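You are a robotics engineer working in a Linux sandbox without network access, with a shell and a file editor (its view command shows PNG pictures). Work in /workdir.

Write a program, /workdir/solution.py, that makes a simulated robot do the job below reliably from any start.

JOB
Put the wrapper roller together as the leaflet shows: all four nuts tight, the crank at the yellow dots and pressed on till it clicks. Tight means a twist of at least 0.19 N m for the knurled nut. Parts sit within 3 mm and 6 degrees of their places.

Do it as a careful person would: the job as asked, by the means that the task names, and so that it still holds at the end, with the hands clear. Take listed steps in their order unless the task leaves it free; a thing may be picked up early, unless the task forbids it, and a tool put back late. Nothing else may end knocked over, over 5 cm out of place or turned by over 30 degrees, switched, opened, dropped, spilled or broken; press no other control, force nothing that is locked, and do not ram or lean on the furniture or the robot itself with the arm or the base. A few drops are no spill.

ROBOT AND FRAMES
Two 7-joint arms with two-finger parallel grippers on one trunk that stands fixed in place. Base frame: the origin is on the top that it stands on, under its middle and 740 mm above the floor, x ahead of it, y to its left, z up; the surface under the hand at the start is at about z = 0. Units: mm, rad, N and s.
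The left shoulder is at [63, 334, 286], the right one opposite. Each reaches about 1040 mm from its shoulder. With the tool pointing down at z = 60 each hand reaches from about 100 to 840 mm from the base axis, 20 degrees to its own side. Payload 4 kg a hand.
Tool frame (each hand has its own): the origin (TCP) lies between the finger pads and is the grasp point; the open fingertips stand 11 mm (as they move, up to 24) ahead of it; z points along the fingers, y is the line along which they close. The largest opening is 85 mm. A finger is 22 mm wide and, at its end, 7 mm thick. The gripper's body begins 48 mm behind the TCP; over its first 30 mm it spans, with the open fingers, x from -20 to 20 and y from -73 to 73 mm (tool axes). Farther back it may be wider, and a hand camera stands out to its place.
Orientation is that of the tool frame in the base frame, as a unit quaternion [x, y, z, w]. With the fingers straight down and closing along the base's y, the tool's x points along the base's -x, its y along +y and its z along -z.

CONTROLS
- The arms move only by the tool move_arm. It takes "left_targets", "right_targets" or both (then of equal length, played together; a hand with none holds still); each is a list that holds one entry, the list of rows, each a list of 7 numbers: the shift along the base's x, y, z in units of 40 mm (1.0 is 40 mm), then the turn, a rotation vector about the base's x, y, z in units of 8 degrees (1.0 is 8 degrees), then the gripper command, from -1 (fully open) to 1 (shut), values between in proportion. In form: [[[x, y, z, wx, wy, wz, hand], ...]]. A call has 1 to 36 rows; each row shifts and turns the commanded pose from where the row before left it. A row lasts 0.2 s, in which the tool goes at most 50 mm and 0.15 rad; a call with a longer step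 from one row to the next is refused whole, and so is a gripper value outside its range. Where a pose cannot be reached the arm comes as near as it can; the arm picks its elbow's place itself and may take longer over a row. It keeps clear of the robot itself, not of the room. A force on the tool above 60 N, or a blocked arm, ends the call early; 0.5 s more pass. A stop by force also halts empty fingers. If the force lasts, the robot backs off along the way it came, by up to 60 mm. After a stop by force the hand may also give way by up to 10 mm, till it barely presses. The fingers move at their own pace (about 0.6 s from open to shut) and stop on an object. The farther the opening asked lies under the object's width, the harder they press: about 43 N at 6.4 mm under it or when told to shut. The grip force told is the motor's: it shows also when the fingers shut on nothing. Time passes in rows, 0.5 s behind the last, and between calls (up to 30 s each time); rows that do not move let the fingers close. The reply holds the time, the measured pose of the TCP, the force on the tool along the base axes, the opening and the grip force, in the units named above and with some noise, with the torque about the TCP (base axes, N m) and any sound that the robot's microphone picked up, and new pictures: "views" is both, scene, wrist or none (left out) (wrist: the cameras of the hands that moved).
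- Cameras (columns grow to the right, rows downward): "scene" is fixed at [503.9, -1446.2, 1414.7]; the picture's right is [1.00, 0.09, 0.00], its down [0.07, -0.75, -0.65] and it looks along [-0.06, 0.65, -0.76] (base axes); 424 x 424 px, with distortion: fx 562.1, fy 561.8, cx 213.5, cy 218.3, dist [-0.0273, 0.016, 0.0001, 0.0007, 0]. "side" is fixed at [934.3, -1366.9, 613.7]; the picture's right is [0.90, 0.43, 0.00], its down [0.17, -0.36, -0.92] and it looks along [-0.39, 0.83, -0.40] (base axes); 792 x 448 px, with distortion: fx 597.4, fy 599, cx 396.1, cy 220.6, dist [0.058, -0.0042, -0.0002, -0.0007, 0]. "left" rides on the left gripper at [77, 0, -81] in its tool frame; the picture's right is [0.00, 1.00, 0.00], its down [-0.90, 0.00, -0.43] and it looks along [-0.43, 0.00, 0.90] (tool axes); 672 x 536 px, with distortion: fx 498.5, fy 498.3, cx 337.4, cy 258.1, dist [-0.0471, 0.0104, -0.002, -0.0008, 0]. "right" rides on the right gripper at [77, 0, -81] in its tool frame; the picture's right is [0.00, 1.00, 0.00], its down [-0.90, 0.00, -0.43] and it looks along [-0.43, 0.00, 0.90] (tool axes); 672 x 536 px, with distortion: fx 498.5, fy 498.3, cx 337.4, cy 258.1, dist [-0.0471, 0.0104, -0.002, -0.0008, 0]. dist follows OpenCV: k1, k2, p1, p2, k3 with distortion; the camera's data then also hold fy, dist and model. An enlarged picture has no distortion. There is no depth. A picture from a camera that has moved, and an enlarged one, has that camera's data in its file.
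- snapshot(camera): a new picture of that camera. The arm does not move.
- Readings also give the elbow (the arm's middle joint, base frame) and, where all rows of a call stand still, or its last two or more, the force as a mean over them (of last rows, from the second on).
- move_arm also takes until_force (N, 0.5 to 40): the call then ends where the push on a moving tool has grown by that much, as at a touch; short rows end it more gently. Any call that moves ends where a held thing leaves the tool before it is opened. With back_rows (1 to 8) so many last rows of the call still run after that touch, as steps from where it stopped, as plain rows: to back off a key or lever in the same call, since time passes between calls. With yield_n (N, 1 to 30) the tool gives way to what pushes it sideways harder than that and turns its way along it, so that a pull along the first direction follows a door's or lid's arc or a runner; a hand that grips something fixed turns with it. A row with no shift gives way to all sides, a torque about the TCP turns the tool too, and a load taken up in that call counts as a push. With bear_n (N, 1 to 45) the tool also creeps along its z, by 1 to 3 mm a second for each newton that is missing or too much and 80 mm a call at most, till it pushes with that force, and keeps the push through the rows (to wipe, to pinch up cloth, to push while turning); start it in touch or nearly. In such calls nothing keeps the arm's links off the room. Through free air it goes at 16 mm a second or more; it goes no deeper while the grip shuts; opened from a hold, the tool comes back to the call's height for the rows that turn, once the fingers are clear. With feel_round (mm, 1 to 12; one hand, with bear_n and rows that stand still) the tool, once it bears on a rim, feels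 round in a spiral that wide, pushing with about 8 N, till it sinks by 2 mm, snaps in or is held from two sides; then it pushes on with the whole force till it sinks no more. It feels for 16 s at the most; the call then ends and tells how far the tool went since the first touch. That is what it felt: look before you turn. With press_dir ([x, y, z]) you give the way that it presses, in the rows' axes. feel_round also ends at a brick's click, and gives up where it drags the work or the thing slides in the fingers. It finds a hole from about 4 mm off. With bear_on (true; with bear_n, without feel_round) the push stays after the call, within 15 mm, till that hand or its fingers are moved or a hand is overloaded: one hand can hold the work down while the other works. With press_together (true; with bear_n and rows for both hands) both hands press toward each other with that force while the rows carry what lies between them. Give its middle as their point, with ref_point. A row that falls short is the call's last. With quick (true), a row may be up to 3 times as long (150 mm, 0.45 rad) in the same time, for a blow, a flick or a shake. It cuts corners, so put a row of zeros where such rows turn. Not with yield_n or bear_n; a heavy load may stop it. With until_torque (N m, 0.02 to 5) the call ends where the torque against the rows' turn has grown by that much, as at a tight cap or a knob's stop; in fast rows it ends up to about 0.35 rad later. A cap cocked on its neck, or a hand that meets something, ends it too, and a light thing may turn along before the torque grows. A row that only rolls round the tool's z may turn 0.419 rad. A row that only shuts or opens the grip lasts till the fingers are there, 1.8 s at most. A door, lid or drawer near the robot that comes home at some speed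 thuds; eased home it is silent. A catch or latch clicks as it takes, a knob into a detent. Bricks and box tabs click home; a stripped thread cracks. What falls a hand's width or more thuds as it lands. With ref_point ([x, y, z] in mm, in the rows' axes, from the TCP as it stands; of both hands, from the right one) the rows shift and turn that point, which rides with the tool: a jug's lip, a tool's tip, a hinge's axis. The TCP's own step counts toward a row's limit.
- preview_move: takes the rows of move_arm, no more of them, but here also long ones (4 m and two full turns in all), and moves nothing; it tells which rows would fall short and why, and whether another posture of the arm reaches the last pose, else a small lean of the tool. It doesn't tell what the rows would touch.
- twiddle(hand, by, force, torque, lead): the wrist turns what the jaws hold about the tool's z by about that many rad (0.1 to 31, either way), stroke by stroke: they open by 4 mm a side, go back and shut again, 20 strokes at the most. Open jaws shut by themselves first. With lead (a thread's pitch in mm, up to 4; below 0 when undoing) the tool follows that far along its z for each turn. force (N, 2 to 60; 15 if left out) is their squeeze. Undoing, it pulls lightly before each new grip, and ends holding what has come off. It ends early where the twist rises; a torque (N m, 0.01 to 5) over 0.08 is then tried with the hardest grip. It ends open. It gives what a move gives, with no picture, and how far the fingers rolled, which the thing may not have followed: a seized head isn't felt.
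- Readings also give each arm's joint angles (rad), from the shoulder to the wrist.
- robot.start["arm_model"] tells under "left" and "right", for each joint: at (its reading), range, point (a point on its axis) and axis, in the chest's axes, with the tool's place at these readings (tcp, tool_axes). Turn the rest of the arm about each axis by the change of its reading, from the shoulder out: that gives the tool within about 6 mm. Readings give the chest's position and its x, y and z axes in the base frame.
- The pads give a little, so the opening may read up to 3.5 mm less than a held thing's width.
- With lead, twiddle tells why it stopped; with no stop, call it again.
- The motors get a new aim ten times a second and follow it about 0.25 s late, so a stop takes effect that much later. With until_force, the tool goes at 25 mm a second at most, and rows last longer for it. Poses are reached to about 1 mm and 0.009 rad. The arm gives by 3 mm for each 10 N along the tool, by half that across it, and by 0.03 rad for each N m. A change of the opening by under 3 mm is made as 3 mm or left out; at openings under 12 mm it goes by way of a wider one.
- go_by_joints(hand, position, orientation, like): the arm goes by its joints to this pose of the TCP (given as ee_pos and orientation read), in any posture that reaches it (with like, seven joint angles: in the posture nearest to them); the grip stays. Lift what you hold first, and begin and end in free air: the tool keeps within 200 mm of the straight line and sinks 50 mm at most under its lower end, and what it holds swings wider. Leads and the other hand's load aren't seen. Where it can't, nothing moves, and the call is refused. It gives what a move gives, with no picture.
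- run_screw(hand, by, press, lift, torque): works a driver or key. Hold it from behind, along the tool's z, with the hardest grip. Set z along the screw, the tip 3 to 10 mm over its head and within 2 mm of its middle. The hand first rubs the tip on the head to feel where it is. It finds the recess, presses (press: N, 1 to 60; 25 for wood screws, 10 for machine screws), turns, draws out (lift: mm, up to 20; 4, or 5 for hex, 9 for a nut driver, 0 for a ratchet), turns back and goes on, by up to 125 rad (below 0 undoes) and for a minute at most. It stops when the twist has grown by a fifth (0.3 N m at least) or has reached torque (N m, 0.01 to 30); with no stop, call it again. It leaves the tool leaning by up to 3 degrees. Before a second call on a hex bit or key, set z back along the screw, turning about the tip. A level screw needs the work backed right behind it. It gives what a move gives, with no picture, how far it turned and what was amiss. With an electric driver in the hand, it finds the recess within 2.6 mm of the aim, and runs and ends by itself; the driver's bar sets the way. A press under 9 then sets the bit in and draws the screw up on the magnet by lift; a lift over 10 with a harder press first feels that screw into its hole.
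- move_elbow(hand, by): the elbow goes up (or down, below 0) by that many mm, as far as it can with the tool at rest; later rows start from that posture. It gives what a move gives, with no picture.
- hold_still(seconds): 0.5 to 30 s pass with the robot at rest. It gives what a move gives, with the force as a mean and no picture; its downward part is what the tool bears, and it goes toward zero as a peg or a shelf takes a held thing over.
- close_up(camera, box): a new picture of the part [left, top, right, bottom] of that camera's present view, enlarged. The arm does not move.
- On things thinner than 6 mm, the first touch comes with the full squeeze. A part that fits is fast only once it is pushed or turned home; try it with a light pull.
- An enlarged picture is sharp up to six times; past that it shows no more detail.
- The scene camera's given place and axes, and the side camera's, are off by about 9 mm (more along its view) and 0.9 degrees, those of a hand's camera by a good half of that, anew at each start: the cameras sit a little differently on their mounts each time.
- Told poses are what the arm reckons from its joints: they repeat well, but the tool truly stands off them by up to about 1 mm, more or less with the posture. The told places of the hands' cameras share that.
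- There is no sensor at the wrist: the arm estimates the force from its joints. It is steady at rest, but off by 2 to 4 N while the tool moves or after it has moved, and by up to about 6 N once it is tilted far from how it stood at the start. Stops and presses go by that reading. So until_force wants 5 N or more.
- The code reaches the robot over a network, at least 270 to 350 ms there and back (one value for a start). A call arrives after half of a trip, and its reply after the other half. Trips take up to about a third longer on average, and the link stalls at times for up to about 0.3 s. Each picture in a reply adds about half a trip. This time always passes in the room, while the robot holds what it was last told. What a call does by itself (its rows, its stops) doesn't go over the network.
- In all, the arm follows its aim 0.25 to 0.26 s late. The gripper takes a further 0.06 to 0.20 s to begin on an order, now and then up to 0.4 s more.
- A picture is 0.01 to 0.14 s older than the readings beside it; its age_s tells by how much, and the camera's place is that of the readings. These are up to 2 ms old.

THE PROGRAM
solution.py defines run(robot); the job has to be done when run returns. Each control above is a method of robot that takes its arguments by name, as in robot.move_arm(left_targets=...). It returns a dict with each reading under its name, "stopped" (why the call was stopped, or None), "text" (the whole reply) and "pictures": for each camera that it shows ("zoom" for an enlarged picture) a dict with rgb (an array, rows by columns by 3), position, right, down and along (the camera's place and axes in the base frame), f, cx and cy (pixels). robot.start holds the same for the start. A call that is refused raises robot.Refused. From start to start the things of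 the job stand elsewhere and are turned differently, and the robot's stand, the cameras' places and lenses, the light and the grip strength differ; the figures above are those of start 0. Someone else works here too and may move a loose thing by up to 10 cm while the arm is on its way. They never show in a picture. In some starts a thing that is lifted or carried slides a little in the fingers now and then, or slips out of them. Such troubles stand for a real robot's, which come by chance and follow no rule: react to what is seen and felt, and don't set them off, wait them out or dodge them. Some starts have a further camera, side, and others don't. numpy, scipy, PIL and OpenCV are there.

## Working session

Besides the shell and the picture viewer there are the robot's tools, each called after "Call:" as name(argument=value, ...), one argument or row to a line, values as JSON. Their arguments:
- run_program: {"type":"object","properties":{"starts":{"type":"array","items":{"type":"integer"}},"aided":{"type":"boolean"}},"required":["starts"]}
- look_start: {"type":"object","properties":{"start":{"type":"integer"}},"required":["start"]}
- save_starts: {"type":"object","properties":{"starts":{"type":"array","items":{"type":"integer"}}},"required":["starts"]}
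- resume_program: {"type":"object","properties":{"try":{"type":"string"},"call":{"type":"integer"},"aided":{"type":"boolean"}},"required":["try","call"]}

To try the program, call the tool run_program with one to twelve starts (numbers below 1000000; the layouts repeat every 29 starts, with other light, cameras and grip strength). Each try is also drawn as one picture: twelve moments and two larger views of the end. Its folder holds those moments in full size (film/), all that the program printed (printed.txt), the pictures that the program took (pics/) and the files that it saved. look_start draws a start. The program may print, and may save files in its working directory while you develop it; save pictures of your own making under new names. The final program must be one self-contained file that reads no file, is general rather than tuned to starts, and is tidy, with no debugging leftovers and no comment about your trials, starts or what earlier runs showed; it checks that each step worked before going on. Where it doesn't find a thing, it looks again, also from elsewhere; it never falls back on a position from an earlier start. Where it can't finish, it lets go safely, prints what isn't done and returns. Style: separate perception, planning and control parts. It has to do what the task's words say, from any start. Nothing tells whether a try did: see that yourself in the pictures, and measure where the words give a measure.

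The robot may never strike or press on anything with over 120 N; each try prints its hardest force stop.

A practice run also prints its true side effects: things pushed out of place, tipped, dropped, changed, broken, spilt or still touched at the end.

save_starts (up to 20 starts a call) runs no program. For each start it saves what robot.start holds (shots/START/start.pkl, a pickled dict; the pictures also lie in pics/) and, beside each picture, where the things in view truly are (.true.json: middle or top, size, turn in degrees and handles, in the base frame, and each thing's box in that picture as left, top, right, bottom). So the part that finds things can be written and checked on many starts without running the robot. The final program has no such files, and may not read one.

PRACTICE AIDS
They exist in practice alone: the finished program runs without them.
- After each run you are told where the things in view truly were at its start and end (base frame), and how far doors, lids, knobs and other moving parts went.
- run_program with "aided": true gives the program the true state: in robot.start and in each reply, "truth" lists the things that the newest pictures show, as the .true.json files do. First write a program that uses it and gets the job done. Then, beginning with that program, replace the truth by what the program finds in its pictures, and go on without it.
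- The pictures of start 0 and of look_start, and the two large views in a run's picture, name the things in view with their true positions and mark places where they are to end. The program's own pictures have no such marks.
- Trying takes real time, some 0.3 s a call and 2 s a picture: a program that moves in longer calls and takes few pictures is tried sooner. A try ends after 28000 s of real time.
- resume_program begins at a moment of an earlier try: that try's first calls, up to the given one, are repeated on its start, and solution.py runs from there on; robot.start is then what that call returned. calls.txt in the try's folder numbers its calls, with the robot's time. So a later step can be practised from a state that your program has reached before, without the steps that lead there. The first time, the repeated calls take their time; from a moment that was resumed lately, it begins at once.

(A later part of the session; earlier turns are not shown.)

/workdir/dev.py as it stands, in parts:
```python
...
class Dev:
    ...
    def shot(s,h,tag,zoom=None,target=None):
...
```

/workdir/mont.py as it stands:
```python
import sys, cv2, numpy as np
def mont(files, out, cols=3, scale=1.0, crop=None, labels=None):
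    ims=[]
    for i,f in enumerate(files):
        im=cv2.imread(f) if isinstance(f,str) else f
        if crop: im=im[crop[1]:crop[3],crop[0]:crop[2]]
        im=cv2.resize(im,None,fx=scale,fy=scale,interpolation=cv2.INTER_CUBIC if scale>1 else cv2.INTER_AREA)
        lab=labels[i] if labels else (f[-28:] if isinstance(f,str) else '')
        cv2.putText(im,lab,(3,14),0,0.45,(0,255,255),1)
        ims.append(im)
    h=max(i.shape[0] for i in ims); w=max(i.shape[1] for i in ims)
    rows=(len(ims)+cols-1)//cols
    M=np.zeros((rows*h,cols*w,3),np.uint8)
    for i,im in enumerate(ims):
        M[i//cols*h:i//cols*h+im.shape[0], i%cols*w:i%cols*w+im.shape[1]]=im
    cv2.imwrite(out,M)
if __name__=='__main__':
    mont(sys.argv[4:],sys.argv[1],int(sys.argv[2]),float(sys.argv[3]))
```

View /workdir/v/a.png

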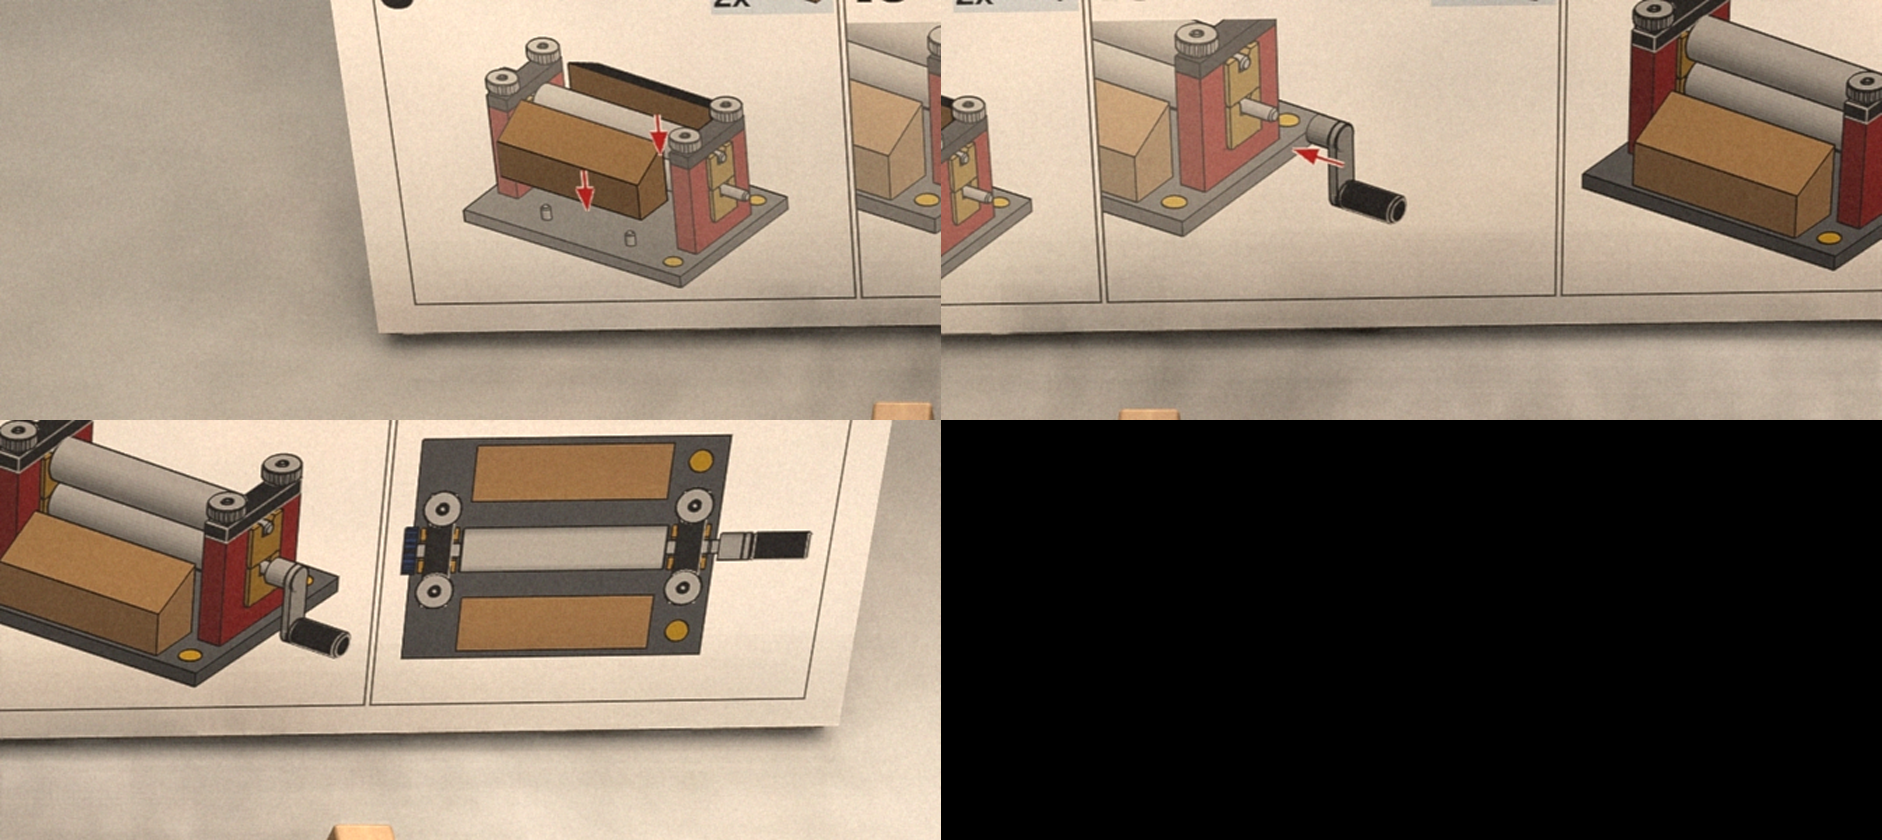

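```bash
mkdir -p /workdir/src; cd /workdir
cat > src/a_geometry.py <<'EOF'
import itertools
from dataclasses import dataclass, field

import cv2
import numpy as np
from scipy.optimize import least_squares
from scipy.spatial import ConvexHull
from scipy.spatial.transform import Rotation

# ======================================================================================
# GEOMETRY: poses are 4 x 4 matrices, lengths are mm, angles are rad
# ======================================================================================

X, Y, Z = np.eye(3)
DEG = np.pi / 180


def pose(position=(0, 0, 0), turn=(0, 0, 0)):
    """The pose with this origin and this rotation (a rotation vector or a matrix)."""
    turn = np.asarray(turn, float)
    result = np.eye(4)
    result[:3, :3] = turn if turn.ndim == 2 else cv2.Rodrigues(turn)[0]
    result[:3, 3] = position
    return result


def spin(axis, angle):
    return pose(turn=np.asarray(axis, float) * angle)


def inverse(a):
    return pose(-a[:3, :3].T @ a[:3, 3], a[:3, :3].T)


def place(a, points):
    return np.asarray(points, float) @ a[:3, :3].T + a[:3, 3]


def rotation_between(a, b):
    """The rotation vector, in the base's axes, that turns pose a into pose b."""
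    return Rotation.from_matrix(b[:3, :3] @ a[:3, :3].T).as_rotvec()


def heading(a):
    return np.arctan2(a[1, 0], a[0, 0])


def wrap(angle):
    return (angle + np.pi) % (2 * np.pi) - np.pi


def norm(v):
    return np.linalg.norm(v, axis=-1)


def unit(v):
    v = np.asarray(v, float)
    return v / np.maximum(norm(v), 1e-12)[..., None]


def nudged(a, step, about):
    """Pose a, turned by step[3:] about a point and shifted by step[:3]."""
    return pose(about + step[:3], step[3:]) @ pose(-about) @ a


def across(axis):
    """Two unit vectors at right angles to an axis and to each other."""
    first = unit(np.cross(axis, Z if abs(axis[2]) < 0.9 else Y))
    return first, np.cross(axis, first)


def circle(centre, axis, radius, count):
    """Points on a circle, and its direction at each."""
    first, second = across(axis)
    angle = np.arange(count)[:, None] * 2 * np.pi / count
    return (centre + radius * (np.cos(angle) * first + np.sin(angle) * second),
            np.cos(angle) * second - np.sin(angle) * first)


def box(xs, ys, zs):
    return np.array(list(itertools.product(xs, ys, zs)), float)


def prism(xs, profile):
    """A convex (y, z) profile drawn out along x."""
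    return np.array([(x, y, z) for x in xs for y, z in profile], float)


def mirrored(corners, axis):
    return [corners, corners * (1 - 2 * axis)]


class Shape:
    """A rigid thing made of convex blocks and cylinders, with the edges that a camera may see.

    A cylinder is (one end, the other end, radius); a ring is a drawn circle (centre, axis, radius).
    """

    def __init__(self, blocks=(), cylinders=(), rings=(), pitch=1.5):
        self.cylinders = [(np.array(a, float), np.array(b, float), r) for a, b, r in cylinders]
        self.pitch = pitch
        self.pieces = list(blocks) + [
            np.vstack([circle(end, unit(b - a), r, 16)[0] for end in (a, b)]) for a, b, r in self.cylinders]
        faces = [np.unique(ConvexHull(piece).equations.round(6), axis=0) for piece in self.pieces]
        self.planes = np.tile([0, 0, 0, -1.0], (len(faces), max(map(len, faces)), 1))
        for planes, face in zip(self.planes, faces):
            planes[:len(face)] = face
        self.corners = np.vstack(self.pieces)
        self.centre = (self.corners.min(0) + self.corners.max(0)) / 2
        self.radius = norm(self.corners - self.centre).max()
        lines = [line for piece, face in zip(blocks, faces) for line in self._creases(piece, face)]
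        lines += [circle(np.array(c, float), axis, r, max(12, int(2 * np.pi * r / pitch))) for c, axis, r in rings]
        self.points = np.vstack([p for p, _ in lines] + [np.zeros((0, 3))])
        self.directions = np.vstack([d for _, d in lines] + [np.zeros((0, 3))])

    def _samples(self, a, b):
        count = max(1, int(norm(b - a) / self.pitch))
        share = (np.arange(count)[:, None] + 0.5) / count
        return a + share * (b - a), np.tile(unit(b - a), (count, 1))

    def _creases(self, piece, face):
        """Samples of a block's edges, without those that lie flat against another block."""
        touching = np.abs(piece @ face[:, :3].T + face[:, 3]) < 1e-3
        for i, j in itertools.combinations(range(len(piece)), 2):
            if np.sum(touching[i] & touching[j]) >= 2:
                points, directions = self._samples(piece[i], piece[j])
                probes = circle(np.zeros(3), directions[0], 0.1, 25)[0]
                filled = (self.distance((points[:, None] + probes).reshape(-1, 3)) < 0).reshape(-1, 25).sum(1)
                keep = (np.abs(filled - 12.5) > 1.2) & (filled < 23)
                yield points[keep], directions[keep]

    def distance(self, points):
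        """A lower bound of how far points lie outside; below 0 inside."""
        heights = points @ self.planes[..., :3].reshape(-1, 3).T + self.planes[..., 3].ravel()
        return heights.reshape(len(points), *self.planes.shape[:2]).max(2).min(1)

    def hides(self, eye, points, margin=-0.15):
        """Which points the shape, grown by a margin, hides from an eye."""
        normals = self.planes[..., :3]
        height = normals @ eye + self.planes[..., 3] - margin * norm(normals)
        rate = (points - eye) @ normals.reshape(-1, 3).T
        rate = np.where(np.abs(rate) < 1e-9, 1e-9, rate).reshape(len(points), *height.shape)
        crossing = -height / rate
        enter = np.where(rate < 0, crossing, 0).max(2)
        leave = np.where(rate > 0, crossing, 1).min(2)
        return (enter < np.minimum(leave, 1)).any(1)

    def edges(self, eye):
        """The edge samples that an eye sees, with the flanks of the cylinders: (points, directions)."""
        lines = [(self.points, self.directions)]
        for a, b, radius in self.cylinders:
            axis = unit(b - a)
            toward = eye - a - axis * ((eye - a) @ axis)
            cosine = radius / max(norm(toward), 1.01 * radius)
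            for side in (-1, 1):
                out = radius * (cosine * unit(toward) + side * np.sqrt(1 - cosine ** 2) * np.cross(axis, unit(toward)))
                lines.append(self._samples(a + out, b + out))
        points, directions = np.vstack([p for p, _ in lines]), np.vstack([d for _, d in lines])
        seen = ~self.hides(eye, points)
        return points[seen], directions[seen]
EOF
cat > meas.py <<'EOF'
# measuring tool: joint fit of camera mount, poses and dimensions on the exploration pictures
import pickle, sys
exec(open('/workdir/src/a_geometry.py').read())
np.set_printoptions(precision=2,suppress=True,linewidth=170)
class V:
    def __init__(s,shot):
        p=shot['pic']; s.p=p; s.rgb=p['rgb']; s.tool=pose(shot['pos'],Rotation.from_quat(shot['quat']).as_matrix())
        R=np.array([p['right'],p['down'],p['along']]).T
        u,_,vt=np.linalg.svd(R); s.told=pose(p['position'],u@vt)
        s.img=cv2.GaussianBlur(s.rgb.astype(np.float32),(0,0),0.8); s.fix=np.eye(4)
    @property
    def cam(s): return s.told@s.fix
    def proj(s,P):
        q=place(inverse(s.cam),P); x,y=q[:,0]/q[:,2],q[:,1]/q[:,2]; p=s.p
        if p.get('dist') is not None:
            k1,k2,p1,p2,k3=p['dist']; r=x*x+y*y; g=1+r*(k1+r*(k2+r*k3))
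            x,y=x*g+2*p1*x*y+p2*(r+2*x*x), y*g+p1*(r+2*y*y)+2*p2*x*y
        return np.c_[p['cx']+p['f']*x,p['cy']+p.get('fy',p['f'])*y]
    def back(s,uv,z):
        p=s.p; uv=np.atleast_2d(uv); d=np.c_[(uv[:,0]-p['cx'])/p['f'],(uv[:,1]-p['cy'])/p['f'],np.ones(len(uv))]@s.cam[:3,:3].T
        return s.cam[:3,3]+d*((z-s.cam[2,3])/d[:,2])[:,None]
    def search(s,P,D,rng):
        uv=s.proj(P); t=unit(s.proj(P+0.1*D)-uv); n=np.c_[-t[:,1],t[:,0]]
        k=np.arange(-rng-1,rng+2)
        prof=0
        for o in (-2,-1,0,1,2):
            g=(uv[:,None]+k[None,:,None]*n[:,None]+o*t[:,None]).astype(np.float32)
            prof=prof+cv2.remap(s.img,g[...,0],g[...,1],cv2.INTER_LINEAR,borderMode=cv2.BORDER_REPLICATE)/5
        g=norm(prof[:,2:]-prof[:,:-2])/2
        pk=np.zeros_like(g); pk[:,1:-1]=np.where((g[:,1:-1]>=g[:,2:])&(g[:,1:-1]>=g[:,:-2]),g[:,1:-1],0)
        sc=np.sqrt(pk)*np.exp(-0.5*(k[1:-1]/(0.6*rng))**2)
        i=np.clip(sc.argmax(1),1,g.shape[1]-2); r=np.arange(len(g))
        a,b,c=g[r,i-1],g[r,i],g[r,i+1]
        off=k[1:-1][i]+np.clip(0.5*(a-c)/np.minimum(a-2*b+c,-1e-6),-1,1)
        ok=(uv>3).all(1)&(uv[:,0]<668)&(uv[:,1]<532)&(pk[r,i]>3)
        return uv+off[:,None]*n,n,ok,b
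def draw(v,items,scale=1):
    im=cv2.resize(v.rgb[...,::-1].copy(),None,fx=scale,fy=scale)
    for sh,T in items:
        P,D=sh.edges(place(inverse(T),v.cam[:3,3]))
        for u in v.proj(place(T,P)):
            if abs(u).max()<3000: cv2.circle(im,(int((u[0]+.5)*scale*16-8),int((u[1]+.5)*scale*16-8)),14,(0,255,0),-1,cv2.LINE_AA,4)
    return im
def load(f): return [(s['tag'],V(s)) for s in pickle.load(open(f,'rb'))]
EOF
cat > m1.py <<'EOF'
from meas import *
def blobs(v,kind):
    im=v.img; 
    if kind=='dot':
        m=((im[...,0]-im[...,2])>90)&((im[...,1]-im[...,2])>60)&(im[...,0]>170)
    n,lab,st,c=cv2.connectedComponentsWithStats(m.astype(np.uint8))
    return [(c[i],st[i,4]) for i in range(1,n) if st[i,4]>150 and st[i,4]>0.7*st[i,2]*st[i,3]]
for f in ['runs/004_start6/shots.pkl','runs/005_start10/shots.pkl']:
    for t,v in load(f):
        if t.startswith('platez') or t=='plate':
            print(t,[(v.back(c,10)[0][:2],a) for c,a in blobs(v,'dot')], place(inverse(v.tool),v.told[:3,3]), (v.tool[:3,:3].T@v.told[:3,2]*100))
v=[v for t,v in load('runs/004_start6/shots.pkl') if t=='platez45'][1]
def P(x,y,z): return v.back([(x-605)/.9,(y-484)/.9],z)[0]
for nm,(x,y,z) in dict(c1=(739,597,10),c2=(1126,597,10),c3=(739,896,10),c4=(1126,896,10),d1=(770,630,10),d2=(771,864,10),p1=(854,640,20),p2=(1011,640,20),p3=(855,855,20),r1=(773,691,10),r2=(1092,689,10),r3=(773,803,10),t1=(708,679,128),t2=(1174,677,128),t3=(709,843,128)).items(): print(nm,place(spin(Z,np.pi/4),P(x,y,z)))
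EOF
python3 m1.py
```

```text
platez0 [(array([ 371.78, -351.76]), np.int32(764)), (array([ 461.26, -262.8 ]), np.int32(570))] [ 75.67  -0.9  -82.  ] [-42.76  -0.07  90.4 ]
platez45 [(array([ 373.94, -353.  ]), np.int32(936)), (array([ 463.25, -263.8 ]), np.int32(610))] [ 77.32  -0.05 -81.63] [-42.96  -0.49  90.3 ]
platez90 [(array([ 376.19, -352.72]), np.int32(1009))] [ 77.25  -0.   -81.82] [-42.85  -0.25  90.36]
platez135 [(array([ 377.55, -350.31]), np.int32(1012)), (array([ 466.67, -261.36]), np.int32(979))] [ 77.63   0.32 -81.43] [-42.92  -0.16  90.32]
platez45 [(array([ 372.76, -354.18]), np.int32(881)), (array([ 462.34, -265.08]), np.int32(854))] [ 76.63  -1.16 -81.62] [-42.97   0.16  90.29]
platez-45 [(array([ 370.68, -349.5 ]), np.int32(732)), (array([ 460.12, -260.46]), np.int32(711))] [ 76.13  -0.39 -82.02] [-42.96   0.03  90.3 ]
platez-90 [(array([ 460.22, -259.29]), np.int32(778)), (array([ 370.87, -348.43]), np.int32(739))] [ 76.75  -0.27 -81.52] [-43.04  -0.09  90.26]
platez0 [(array([ 370.13, -352.75]), np.int32(1451)), (array([ 456.59, -263.09]), np.int32(655))] [ 77.32  -0.28 -81.7 ] [-43.4   -0.1   90.09]
plate [(array([ 378.88, -496.09]), np.int32(700)), (array([ 468.56, -407.54]), np.int32(587))] [ 76.99  -0.42 -81.56] [-43.05   0.44  90.26]
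plate [(array([ 381.94, -490.35]), np.int32(793)), (array([ 472.03, -401.05]), np.int32(519))] [ 76.68   0.64 -82.13] [-42.85  -0.35  90.36]
plate [(array([ 379.08, -485.17]), np.int32(858))] [ 77.2    1.02 -81.56] [-43.16  -0.4   90.21]
plate [(array([ 462.74, -394.49]), np.int32(841)), (array([ 374.  , -482.78]), np.int32(842))] [ 76.34   0.48 -81.77] [-42.92  -0.23  90.32]
plate [(array([ 455.47, -398.38]), np.int32(908)), (array([ 366.8 , -486.75]), np.int32(773))] [ 76.21   0.11 -81.6 ] [-42.88  -0.21  90.34]
plate [(array([ 455.3 , -404.68]), np.int32(823)), (array([ 366.5 , -493.38]), np.int32(701))] [ 76.77  -0.03 -81.97] [-42.87   0.04  90.35]
c1 [530.89  -4.55  10.  ]
c2 [322.92  -3.41  10.  ]
c3 [531.99 156.5   10.  ]
c4 [323.41 157.49  10.  ]
d1 [514.33  13.27  10.  ]
d2 [514.62 139.3   10.  ]
p1 [468.39  19.95  20.  ]
p2 [386.2   20.39  20.  ]
p3 [468.51 132.68  20.  ]
r1 [512.93  46.07  10.  ]
r2 [341.34  45.9   10.  ]
r3 [513.33 106.39  10.  ]
t1 [514.18  45.65 128.  ]
t2 [341.26  45.82 128.  ]
t3 [514.25 106.62 128.  ]
```

```bash
cd /workdir; cat >> meas.py <<'EOF'
def fit(views,build,x0,free,ranges=(12,8,5,3,3),fixfree=False,slack=0.0):
    """build(x)->list of (shape,T). Dimensions are handled by rebuilding with the same sample counts."""
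    x=dict(x0); fix=np.r_[views[0].fix[:3,3],Rotation.from_matrix(views[0].fix[:3,:3]).as_rotvec()]; sl=np.zeros((len(views),3))
    def pts(x,v,items):
        out=[]
        for sh,T in items:
            P,D=sh.edges(place(inverse(T),v.cam[:3,3])); out.append((place(T,P),D@T[:3,:3].T))
        return np.vstack([o[0] for o in out]),np.vstack([o[1] for o in out])
    from scipy.spatial import cKDTree
    for rng in ranges:
        items=build(x); pert=[build({**x,k:x[k]+(0.002 if 'yaw' in k or 'rot' in k else 0.05)}) for k in free]
        A=[];B=[];info=[]
        for vi,v in enumerate(views):
            v.fix=pose(fix[:3]+sl[vi],fix[3:])
            P,D=pts(x,v,items); uv=v.proj(P); tgt,n,ok,b=v.search(P,D,rng)
            r=((tgt-uv)*n).sum(1); J=np.zeros((len(P),len(free)+6+3*len(views)))
            for j,(k,it) in enumerate(zip(free,pert)):
                P2,D2=pts(x,v,it); d,i=cKDTree(np.c_[P2,D2**2*5]).query(np.c_[P,D**2*5])
                dd=P2[i]-P; dd-=D*(dd*D).sum(1)[:,None]; bad=norm(dd)>0.4; ok&=~bad
                J[:,j]=((v.proj(P+dd)-uv)*n).sum(1)/(0.002 if 'yaw' in k or 'rot' in k else 0.05)
            for j in range(6):
                f=fix.copy(); f[:3]+=sl[vi]; f[j]+=1e-3; v.fix=pose(f[:3],f[3:]); c=((v.proj(P)-uv)*n).sum(1)/1e-3
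                if fixfree: J[:,len(free)+j]=c
                if j<3 and slack: J[:,len(free)+6+3*vi+j]=c
            w=ok*np.minimum(b,15)/15/(1+(r/(rng/3))**2)
            A.append(J*np.sqrt(w)[:,None]);B.append(r*np.sqrt(w)); info.append((ok.sum(),np.median(abs(r[ok]))))
        A=np.vstack(A);B=np.concatenate(B); H=A.T@A; g=A.T@B
        reg=np.r_[np.full(len(free),.3),np.full(6,1e-3),np.full(3*len(views),10/max(slack,1e-3)**2)]
        g[len(free)+6:]-=reg[len(free)+6:]*sl.ravel()
        d=np.linalg.solve(H+np.diag(reg),g)
        for j,k in enumerate(free): x[k]+=d[j]
        fix+=d[len(free):len(free)+6]; sl+=d[len(free)+6:].reshape(-1,3)
    for vi,v in enumerate(views): v.fix=pose(fix[:3]+sl[vi],fix[3:])
    print({k:round(float(x[k]*(57.296 if 'yaw' in k or 'rot' in k else 1)),2) for k in free}); print('fix',fix[:3],fix[3:]/DEG,'med',np.array([i[1] for i in info]))
    if slack: print('slack',sl.round(2).tolist())
    return x,pose(fix[:3],fix[3:])
def at(x): return pose([x['x'],x['y'],x.get('z',0)],Z*x['yaw'])
EOF
cat > m1.py <<'EOF'
from meas import *
from mont import mont
def plate(x):
    cyl=[];rings=[]
    for a in (-1,1):
        rings.append(((x['du'],a*x['dv'],10.01),Z,x['dr']))
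        for b in (-1,1):
            cyl.append(((a*x['ru'],b*x['rv'],10),(a*x['ru'],b*x['rv'],x['rh']-1),x['rr'])); rings.append(((a*x['ru'],b*x['rv'],x['rh']),Z,x['rt']))
            rings.append(((a*x['pu'],b*x['pv'],x['ph']),Z,x['pt']))
    return [(Shape([box((-x['L'],x['L']),(-x['W'],x['W']),(0,10))],cyl,rings,pitch=2),at(x))]
base=dict(z=0,du=87,dv=63,dr=8.3,ru=86,rv=30,rh=128,rr=3,rt=2.3,pu=41,pv=56,ph=20,pt=2.7,L=104,W=80.5)
res={}
for f,x0,tag in [('runs/004_start6/shots.pkl',dict(x=356,y=-246,yaw=-45*DEG),'platez'),('runs/005_start10/shots.pkl',dict(x=356,y=-384,yaw=-45*DEG),'plate')]:
    vs=[v for t,v in load(f) if t.startswith(tag)]
    x={**base,**x0}
    # dots first
    obs=[]
    for v in vs:
        im=v.img; m=((im[...,0]-im[...,2])>90)&((im[...,1]-im[...,2])>60)&(im[...,0]>170)
        n,lab,st,c=cv2.connectedComponentsWithStats(m.astype(np.uint8))
        obs+=[(v,c[i]) for i in range(1,n) if st[i,4]>450 and st[i,4]>0.7*st[i,2]*st[i,3]]
    def r(p):
        out=[p[:3]/5,p[3:6]/.01]
        D=place(pose([p[6],p[7],0],Z*p[8]),[(87,63,10),(87,-63,10)])
        for v,c in obs:
            v.fix=pose(p[:3],p[3:6]); e=v.proj(D)-c; out.append(e[norm(e).argmin()])
        return np.concatenate(out)
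    p=least_squares(r,[0,0,0,0,0,0,x['x'],x['y'],x['yaw']]).x; print(p,abs(r(p)).max())
    x.update(x=p[6],y=p[7],yaw=p[8])
    for v in vs: v.fix=pose(p[:3],p[3:6])
    x,fix=fit(vs,plate,x,list(x),(10,8,6,5,4,3,3),True,0.3)
    res[tag]=fix
pickle.dump(res,open('fix.pkl','wb'))
mont([draw(v,plate(x)) for v in vs[:3]],'v/a.png',3,1)
EOF
time python3 m1.py
```

```text
[   3.47   11.5    -1.74    0.02   -0.      0.    356.95 -244.32   -0.78] 4.674985690082622
{'z': 2.6, 'du': 86.15, 'dv': 62.74, 'dr': 8.09, 'ru': 85.47, 'rv': 30.2, 'rh': 122.86, 'rr': 2.89, 'rt': 2.09, 'pu': 40.27, 'pv': 55.37, 'ph': 23.72, 'pt': 2.8, 'L': 103.62, 'W': 80.33, 'x': 357.52, 'y': -244.37, 'yaw': -44.89}
fix [2.97 4.58 0.26] [ 0.1  -0.13 -0.19] med [0.23 0.33 0.28 0.23 0.23 0.18 0.2  0.13]
slack [[-0.11, 0.01, 0.1], [0.08, -0.07, 0.03], [-0.02, 0.1, 0.06], [0.01, -0.05, 0.01], [0.03, 0.01, -0.23], [0.0, -0.09, -0.01], [0.02, 0.07, 0.03], [-0.01, 0.02, 0.01]]
[   3.6    -1.98   -2.75    0.01    0.01    0.    357.04 -384.56   -0.79] 0.8382543122240267
{'z': 1.59, 'du': 80.09, 'dv': 58.5, 'dr': 7.53, 'ru': 79.97, 'rv': 28.26, 'rh': 119.53, 'rr': 2.68, 'rt': 1.85, 'pu': 37.64, 'pv': 51.81, 'ph': 21.96, 'pt': 2.58, 'L': 96.66, 'W': 74.48, 'x': 356.8, 'y': -387.37, 'yaw': -45.86}
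fix [ 6.77 -0.95 22.56] [ 0.5  -0.25  0.68] med [0.38 0.33 0.38 0.43 0.27 0.25]
slack [[-0.18, 0.12, 0.01], [0.02, -0.12, 0.05], [0.18, -0.15, -0.17], [-0.15, 0.37, 0.15], [0.02, -0.18, -0.12], [0.12, -0.04, 0.09]]
real	0m7.688s
user	0m11.690s
sys	0m0.284s
```

View /workdir/v/a.png

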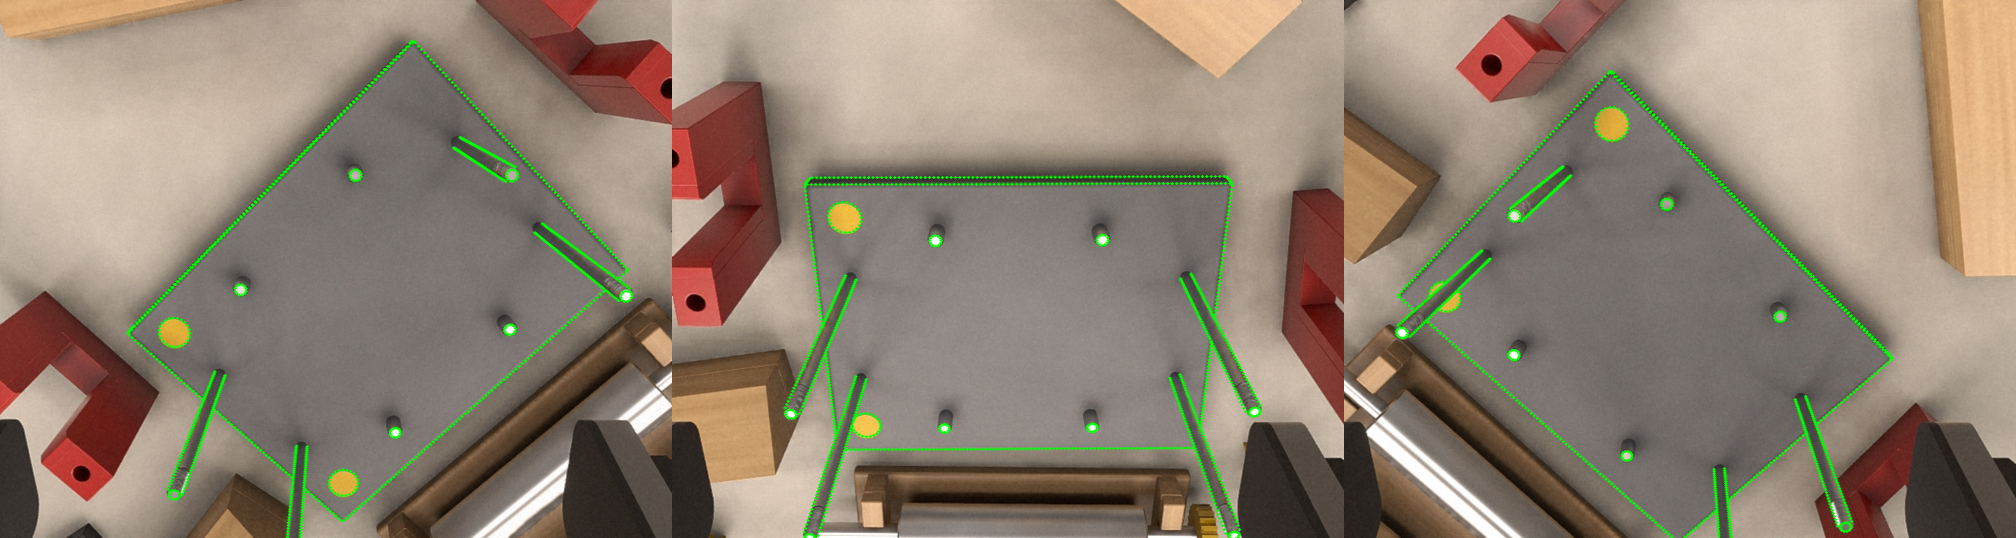

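```bash
cd /workdir; sed -i 's/z=0,du=87,dv=63,dr=8.3,ru=86,rv=30,rh=128,rr=3,rt=2.3,pu=41,pv=56,ph=20,pt=2.7,L=104,W=80.5/z=2,du=86,dv=62.5,dr=8,ru=85,rv=30,rh=123,rr=3,rt=2.1,pu=40,pv=55,ph=24,pt=2.7,L=103,W=80/; s/x,fix=fit(vs,plate,x,list(x)/x,fix=fit(vs,plate,x,[k for k in x if k not in ("ru","rv","pu","pv")]/; s/(87,63,10),(87,-63,10)/(86,62.3,12),(86,-62.3,12)/; s/(0,10))\],cyl/(-2,10))],cyl/' m1.py; python3 m1.py
cat > m2.py <<'EOF'
from meas import *
from mont import mont
A=load('runs/005_start10/shots.pkl'); fix=pickle.load(open('fix.pkl','rb'))['plate']
for t,v in A: v.fix=fix
def sel(*tags): return [v for t,v in A if t in tags]
def frame(x):
    w,s,h,f,c,t=x['w'],x['s'],x['h'],x['f'],x['c'],x['t']
    b=mirrored(prism((-t,t),[(s,0),(w,0),(w,h),(s+c,h),(s,h-x['c2'])]),Y)+[box((-t,t),(-s,s),(0,f))]
    return [(Shape(b,rings=[((0,a*x['hv'],h+.01),Z,x['hr']) for a in(-1,1)]),at(x))]
def block(x):
    t,n,w,W,h,f,c,g=[x[k] for k in 't n w W h f c g'.split()]
    b=mirrored(prism((-t,t),[(n,0),(w,0),(w,h),(n+c,h),(n,h-x['c2'])]),Y)+[box((-t,t),(-n,n),(0,f))]
    for q in mirrored(box((g,t),(w,W),(0,h)),Y): b+=mirrored(q,X)
    return [(Shape(b,pitch=.8),at(x))]
def bar(x): return [(Shape([box((-x['t'],x['t']),(-x['w'],x['w']),(0,x['h']))],rings=[((0,a*x['hv'],x['h']+.01),Z,x['hr']) for a in(-1,1)]),at(x))]
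def nut(x): return [(Shape([],[((0,0,.7),(0,0,x['h']-.7),x['R'])],[((0,0,x['h']),Z,x['r']),((0,0,x['h']),Z,x['hr'])],pitch=.7),at(x))]
def ramp(x): return [(Shape([prism((-x['L'],x['L']),[(-x['w'],0),(x['w'],0),(x['w'],x['hi']),(-x['w'],x['lo'])])]),at(x))]
def crank(x):
    z=x['zz'];a=x['a']
    cyl=[((0,0,z),(0,x['hub'],z),x['R']),((0,-x['t'],z),(0,0,z),x['R']),((a,-x['t'],z),(a,0,z),x['R2']),((a,-x['e']+2,z),(a,-x['t']-2,z),x['R3'])]
    rings=[((0,x['hub'],z),Y,x['R']),((0,x['hub']+.01,z),Y,x['b']),((0,-x['t'],z),Y,x['R']),((a,-x['e'],z),Y,x['R4']),((a,-x['e']+2,z),Y,x['R3']),((a,0,z),Y,x['R2'])]
    return [(Shape([box((0,a),(-x['t'],0),(z-x['q'],z+x['q']))],cyl,rings,pitch=1),at(x))]
ims=[]
for tags,b,x in [(('frame','frametop'),frame,dict(x=389,y=-537,z=0,yaw=-46*DEG,w=41,s=12.5,h=88,f=22,c=2.5,c2=2.5,t=9,hv=30,hr=4)),
  (('block',),block,dict(x=355,y=-729,z=0,yaw=-9*DEG,t=13,n=5.5,w=12,W=16.5,h=33,f=18,c=2,c2=2,g=9.7)),
  (('bar',),bar,dict(x=525,y=-577,z=0,yaw=35*DEG,t=9,w=41,h=12,hv=30,hr=4)),
  (('nut',),nut,dict(x=505,y=-623,yaw=0,R=12,h=14,r=11.5,hr=3.8)),
  (('ramp',),ramp,dict(x=527,y=-486,z=0,yaw=-37*DEG,L=66,w=20,hi=58,lo=31)),
  (('crank',),crank,dict(x=720-21*.81-8*.59,y=-491-21*.59+8*.81,yaw=36*DEG,zz=10,a=42,hub=17,R=10,t=5,R2=9,R3=9.5,R4=7.5,e=45,b=6,q=7))]:
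    vs=sel(*tags); print(tags)
    x,_=fit(vs,b,x,['x','y']+(['yaw'] if b!=nut else []),(30,20,12),False,0.3)
    x,_=fit(vs,b,x,[k for k in x if not(b==nut and k=='yaw')],(12,10,8,6,4,3),False,0.3)
    ims+=[draw(v,b(x)) for v in (vs[2:4] if len(vs)>3 else vs[:2])]
mont(ims,'v/a.png',4,.7)
EOF
python3 m2.py | grep -v slack
```

```text
[   2.91   10.62    0.48    0.02   -0.     -0.    356.98 -244.57   -0.78] 4.739078781720309
{'z': 3.16, 'du': 85.54, 'dv': 62.29, 'dr': 8.03, 'rh': 119.8, 'rr': 2.87, 'rt': 2.35, 'ph': 23.33, 'pt': 2.78, 'L': 102.89, 'W': 79.7, 'x': 357.5, 'y': -244.52, 'yaw': -44.82}
fix [2.84 4.41 2.27] [ 0.07 -0.12 -0.26] med [0.28 0.4  0.34 0.25 0.25 0.25 0.22 0.17]
slack [[-0.18, -0.02, 0.09], [0.07, -0.08, -0.0], [-0.03, 0.12, 0.08], [0.01, -0.02, 0.08], [0.03, -0.02, -0.18], [0.04, -0.09, 0.04], [0.05, 0.07, 0.08], [0.01, 0.03, -0.19]]
[   4.13   -1.49   -0.53    0.01    0.     -0.    356.85 -384.97   -0.79] 0.8255633737927432
{'z': 3.21, 'du': 85.19, 'dv': 62.21, 'dr': 8.02, 'rh': 126.79, 'rr': 2.85, 'rt': 1.97, 'ph': 23.04, 'pt': 2.74, 'L': 102.82, 'W': 79.4, 'x': 357.43, 'y': -385.98, 'yaw': -45.87}
fix [ 7.24 -0.53 -1.73] [ 0.51 -0.25  0.7 ] med [0.27 0.37 0.36 0.35 0.3  0.28]
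slack [[-0.13, 0.17, 0.12], [0.03, -0.15, 0.06], [0.07, -0.11, -0.13], [0.01, 0.31, 0.12], [0.01, -0.16, -0.18], [0.01, -0.06, 0.01]]
('frame', 'frametop')
{'x': 388.8, 'y': -537.78, 'yaw': -46.73}
fix [ 7.24 -0.53 -1.73] [ 0.51 -0.25  0.7 ] med [1.25 0.87 0.93 0.86 1.76]
{'x': 388.77, 'y': -538.02, 'z': 0.1, 'yaw': -46.76, 'w': 40.92, 's': 12.52, 'h': 88.37, 'f': 21.79, 'c': 1.98, 'c2': 2.63, 't': 8.81, 'hv': 30.04, 'hr': 3.99}
fix [ 7.24 -0.57 -1.64] [ 0.51 -0.25  0.7 ] med [0.77 0.4  0.59 0.48 0.68]
('block',)
{'x': 354.08, 'y': -729.45, 'yaw': -9.69}
fix [ 7.24 -0.53 -1.73] [ 0.51 -0.25  0.7 ] med [1.16 1.19 1.34 1.02 1.01]
{'x': 354.31, 'y': -729.72, 'z': 0.32, 'yaw': -9.74, 't': 12.91, 'n': 5.4, 'w': 11.9, 'W': 16.49, 'h': 32.93, 'f': 20.61, 'c': 1.99, 'c2': 3.02, 'g': 9.78}
fix [ 6.5  -0.48 -1.67] [ 0.51 -0.25  0.7 ] med [0.67 0.63 0.6  0.55 0.47]
('bar',)
{'x': 523.9, 'y': -577.17, 'yaw': 34.33}
fix [ 7.24 -0.53 -1.73] [ 0.51 -0.25  0.7 ] med [0.35 0.35 0.56]
{'x': 524.25, 'y': -577.3, 'z': 0.42, 'yaw': 34.35, 't': 9.01, 'w': 40.94, 'h': 11.85, 'hv': 30.05, 'hr': 4.03}
fix [ 6.81 -0.3  -1.9 ] [ 0.51 -0.25  0.7 ] med [0.28 0.35 0.43]
('nut',)
{'x': 504.52, 'y': -623.45}
fix [ 7.24 -0.53 -1.73] [ 0.51 -0.25  0.7 ] med [4.92 4.2  4.31]
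{'x': 504.07, 'y': -623.68, 'R': 11.97, 'h': 13.9, 'r': 12.47, 'hr': 4.17}
fix [ 6.89 -0.56 -1.27] [ 0.51 -0.25  0.7 ] med [0.22 0.07 0.66]
('ramp',)
{'x': 526.71, 'y': -486.41, 'yaw': -37.43}
fix [ 7.24 -0.53 -1.73] [ 0.51 -0.25  0.7 ] med [0.72 2.6  0.79 1.  ]
{'x': 526.62, 'y': -486.63, 'z': -1.49, 'yaw': -37.47, 'L': 66.36, 'w': 19.99, 'hi': 57.91, 'lo': 36.1}
fix [ 7.07 -1.62 -1.51] [ 0.51 -0.25  0.7 ] med [0.42 0.13 0.39 0.4 ]
('crank',)
{'x': 697.07, 'y': -496.93, 'yaw': 37.07}
fix [ 7.24 -0.53 -1.73] [ 0.51 -0.25  0.7 ] med [2.22 2.69 5.21 3.24 3.22 3.83]
{'x': 695.4, 'y': -496.79, 'yaw': 35.07, 'zz': 10.2, 'a': 43.91, 'hub': 17.02, 'R': 9.95, 't': 5.37, 'R2': 8.91, 'R3': 9.9, 'R4': 6.84, 'e': 43.89, 'b': 6.09, 'q': 8.03}
fix [ 7.17 -1.06 -1.28] [ 0.51 -0.25  0.7 ] med [1.04 0.63 0.43 0.41 0.43 1.02]
```

View /workdir/v/a.png

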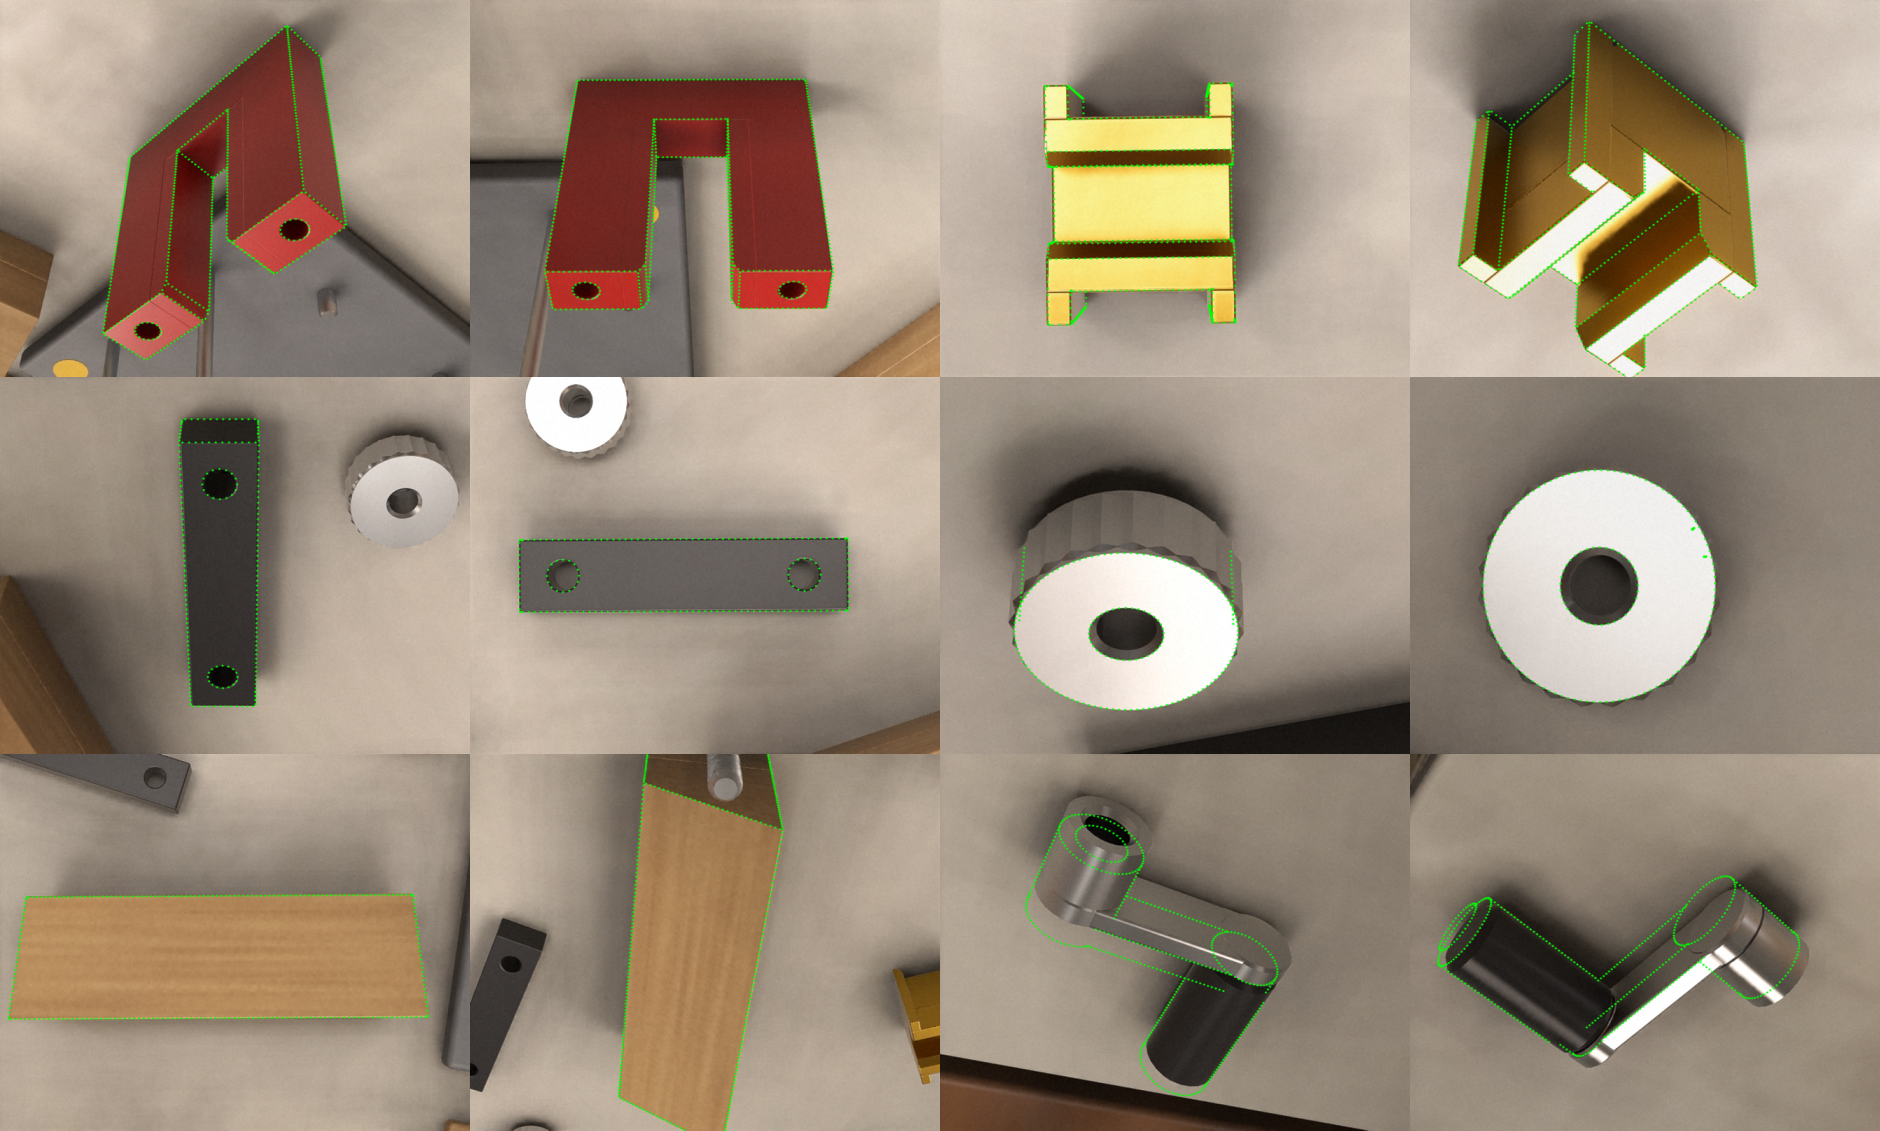

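```bash
cd /workdir; sed -i 's/rh=123/rh=126/; s/z=2,du=86,dv=62.5/z=2.5,du=85,dv=62/' m1.py; python3 m1.py | grep -v slack
python3 - <<'EOF'
s=open('m2.py').read()
s=s[:s.index('ims=[]')]+'''
def rollers(x):
    out=[]
    for v,e in ((0,x['e1']),(x['sp'],x['e2'])):
        z=x['zz']
        cyl=[((-x['L'],v,z),(x['L'],v,z),x['R']),((-x['g1'],v,z),(e-1,v,z),x['r']),((-x['g2'],v,z),(-x['g1'],v,z),x['G'])]
        rings=[((x['L'],v,z),X,x['R']),((-x['L'],v,z),X,x['R']),((e,v,z),X,x['r']-1),((e-1,v,z),X,x['r']),((-x['g1'],v,z),X,x['G']),((-x['g2'],v,z),X,x['G'])]
        out.append((cyl,rings))
    b=[box((-x['bl'],x['bl']),(-x['bw'],x['sp']+x['bw']),(0,x['bh']))]
    for ys in ((-x['bw'],-x['n']),(x['n'],x['sp']-x['n']),(x['sp']+x['n'],x['sp']+x['bw'])):
        b+=mirrored(box((x['c1'],x['c2']),ys,(x['bh'],x['ch'])),X)
    b+=mirrored(box((x['c1'],x['c2']),(-x['bw'],x['sp']+x['bw']),(x['bh'],z-5)),X)
    return [(Shape(b,out[0][0]+out[1][0],out[0][1]+out[1][1]),at(x))]
ims=[]
for tags,b,x in [
  (('crank',),crank,dict(x=695.4-5*.57,y=-496.8+5*.82,yaw=35.2*DEG,zz=10,a=45,hub=17,R=10,t=5,R2=9,R3=9.9,R4=7.5,e=46,b=6,q=8)),
  (('rollers','rollerend','gears'),rollers,dict(x=449-9*.695,y=-298+9*.72,yaw=-46*DEG,zz=29,sp=70,L=71,R=16,r=4.8,e1=120,e2=100,g1=100,g2=109,G=16,bl=100,bw=24,bh=6,n=6,c1=80,c2=91,ch=34))]:
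    vs=sel(*tags); print(tags)
    x,_=fit(vs,b,x,['x','y']+(['yaw'] if b!=nut else []),(30,20,12),False,0.3)
    x,_=fit(vs,b,x,[k for k in x if not(b==nut and k=='yaw')],(20,16,12,10,8,6,4,3),False,0.3)
    ims+=[draw(v,b(x)) for v in (vs[:3] if b==crank else [vs[0],vs[5],vs[6]])]
mont(ims,'v/a.png',3,.8)
'''
open('m3.py','w').write(s)
EOF
python3 m3.py | grep -v slack
```

```text
[   2.91   10.62    0.48    0.02   -0.     -0.    356.98 -244.57   -0.78] 4.739078781720309
{'z': 3.12, 'du': 85.56, 'dv': 62.3, 'dr': 8.03, 'rh': 122.37, 'rr': 2.87, 'rt': 1.93, 'ph': 23.37, 'pt': 2.78, 'L': 102.91, 'W': 79.72, 'x': 357.51, 'y': -244.51, 'yaw': -44.86}
fix [2.93 4.48 2.26] [ 0.08 -0.13 -0.22] med [0.28 0.4  0.34 0.26 0.25 0.24 0.22 0.17]
[   4.13   -1.49   -0.53    0.01    0.     -0.    356.85 -384.97   -0.79] 0.8255633737927432
{'z': 3.2, 'du': 85.19, 'dv': 62.21, 'dr': 8.02, 'rh': 126.8, 'rr': 2.85, 'rt': 1.97, 'ph': 23.05, 'pt': 2.74, 'L': 102.82, 'W': 79.4, 'x': 357.43, 'y': -385.98, 'yaw': -45.87}
fix [ 7.25 -0.52 -1.73] [ 0.51 -0.25  0.7 ] med [0.27 0.37 0.36 0.34 0.3  0.28]
('crank',)
{'x': 692.42, 'y': -492.59, 'yaw': 34.76}
fix [ 7.25 -0.52 -1.73] [ 0.51 -0.25  0.7 ] med [1.72 1.79 2.13 1.97 2.05 1.84]
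{'x': 692.84, 'y': -493.06, 'yaw': 35.22, 'zz': 9.82, 'a': 44.15, 'hub': 17.08, 'R': 10.04, 't': 4.32, 'R2': 10.16, 'R3': 10.03, 'R4': 8.07, 'e': 45.37, 'b': 4.61, 'q': 9.32}
fix [ 7.58 -0.79 -2.35] [ 0.51 -0.25  0.7 ] med [0.4  0.51 0.44 0.38 0.35 0.66]
('rollers', 'rollerend', 'gears')
{'x': 443.99, 'y': -293.66, 'yaw': -46.69}
fix [ 7.25 -0.52 -1.73] [ 0.51 -0.25  0.7 ] med [2.56 1.91 1.54 2.01 2.92 2.99 2.17 4.18]
{'x': 444.79, 'y': -294.28, 'yaw': -46.89, 'zz': 28.19, 'sp': 70.33, 'L': 69.52, 'R': 16.02, 'r': 4.12, 'e1': 119.96, 'e2': 99.67, 'g1': 100.26, 'g2': 109.3, 'G': 16.93, 'bl': 100.14, 'bw': 24.53, 'bh': 7.42, 'n': 6.23, 'c1': 79.39, 'c2': 90.88, 'ch': 31.55}
fix [ 7.41 -0.41 -1.71] [ 0.51 -0.25  0.7 ] med [0.55 0.5  0.41 0.74 0.75 0.83 0.8  0.79]
```

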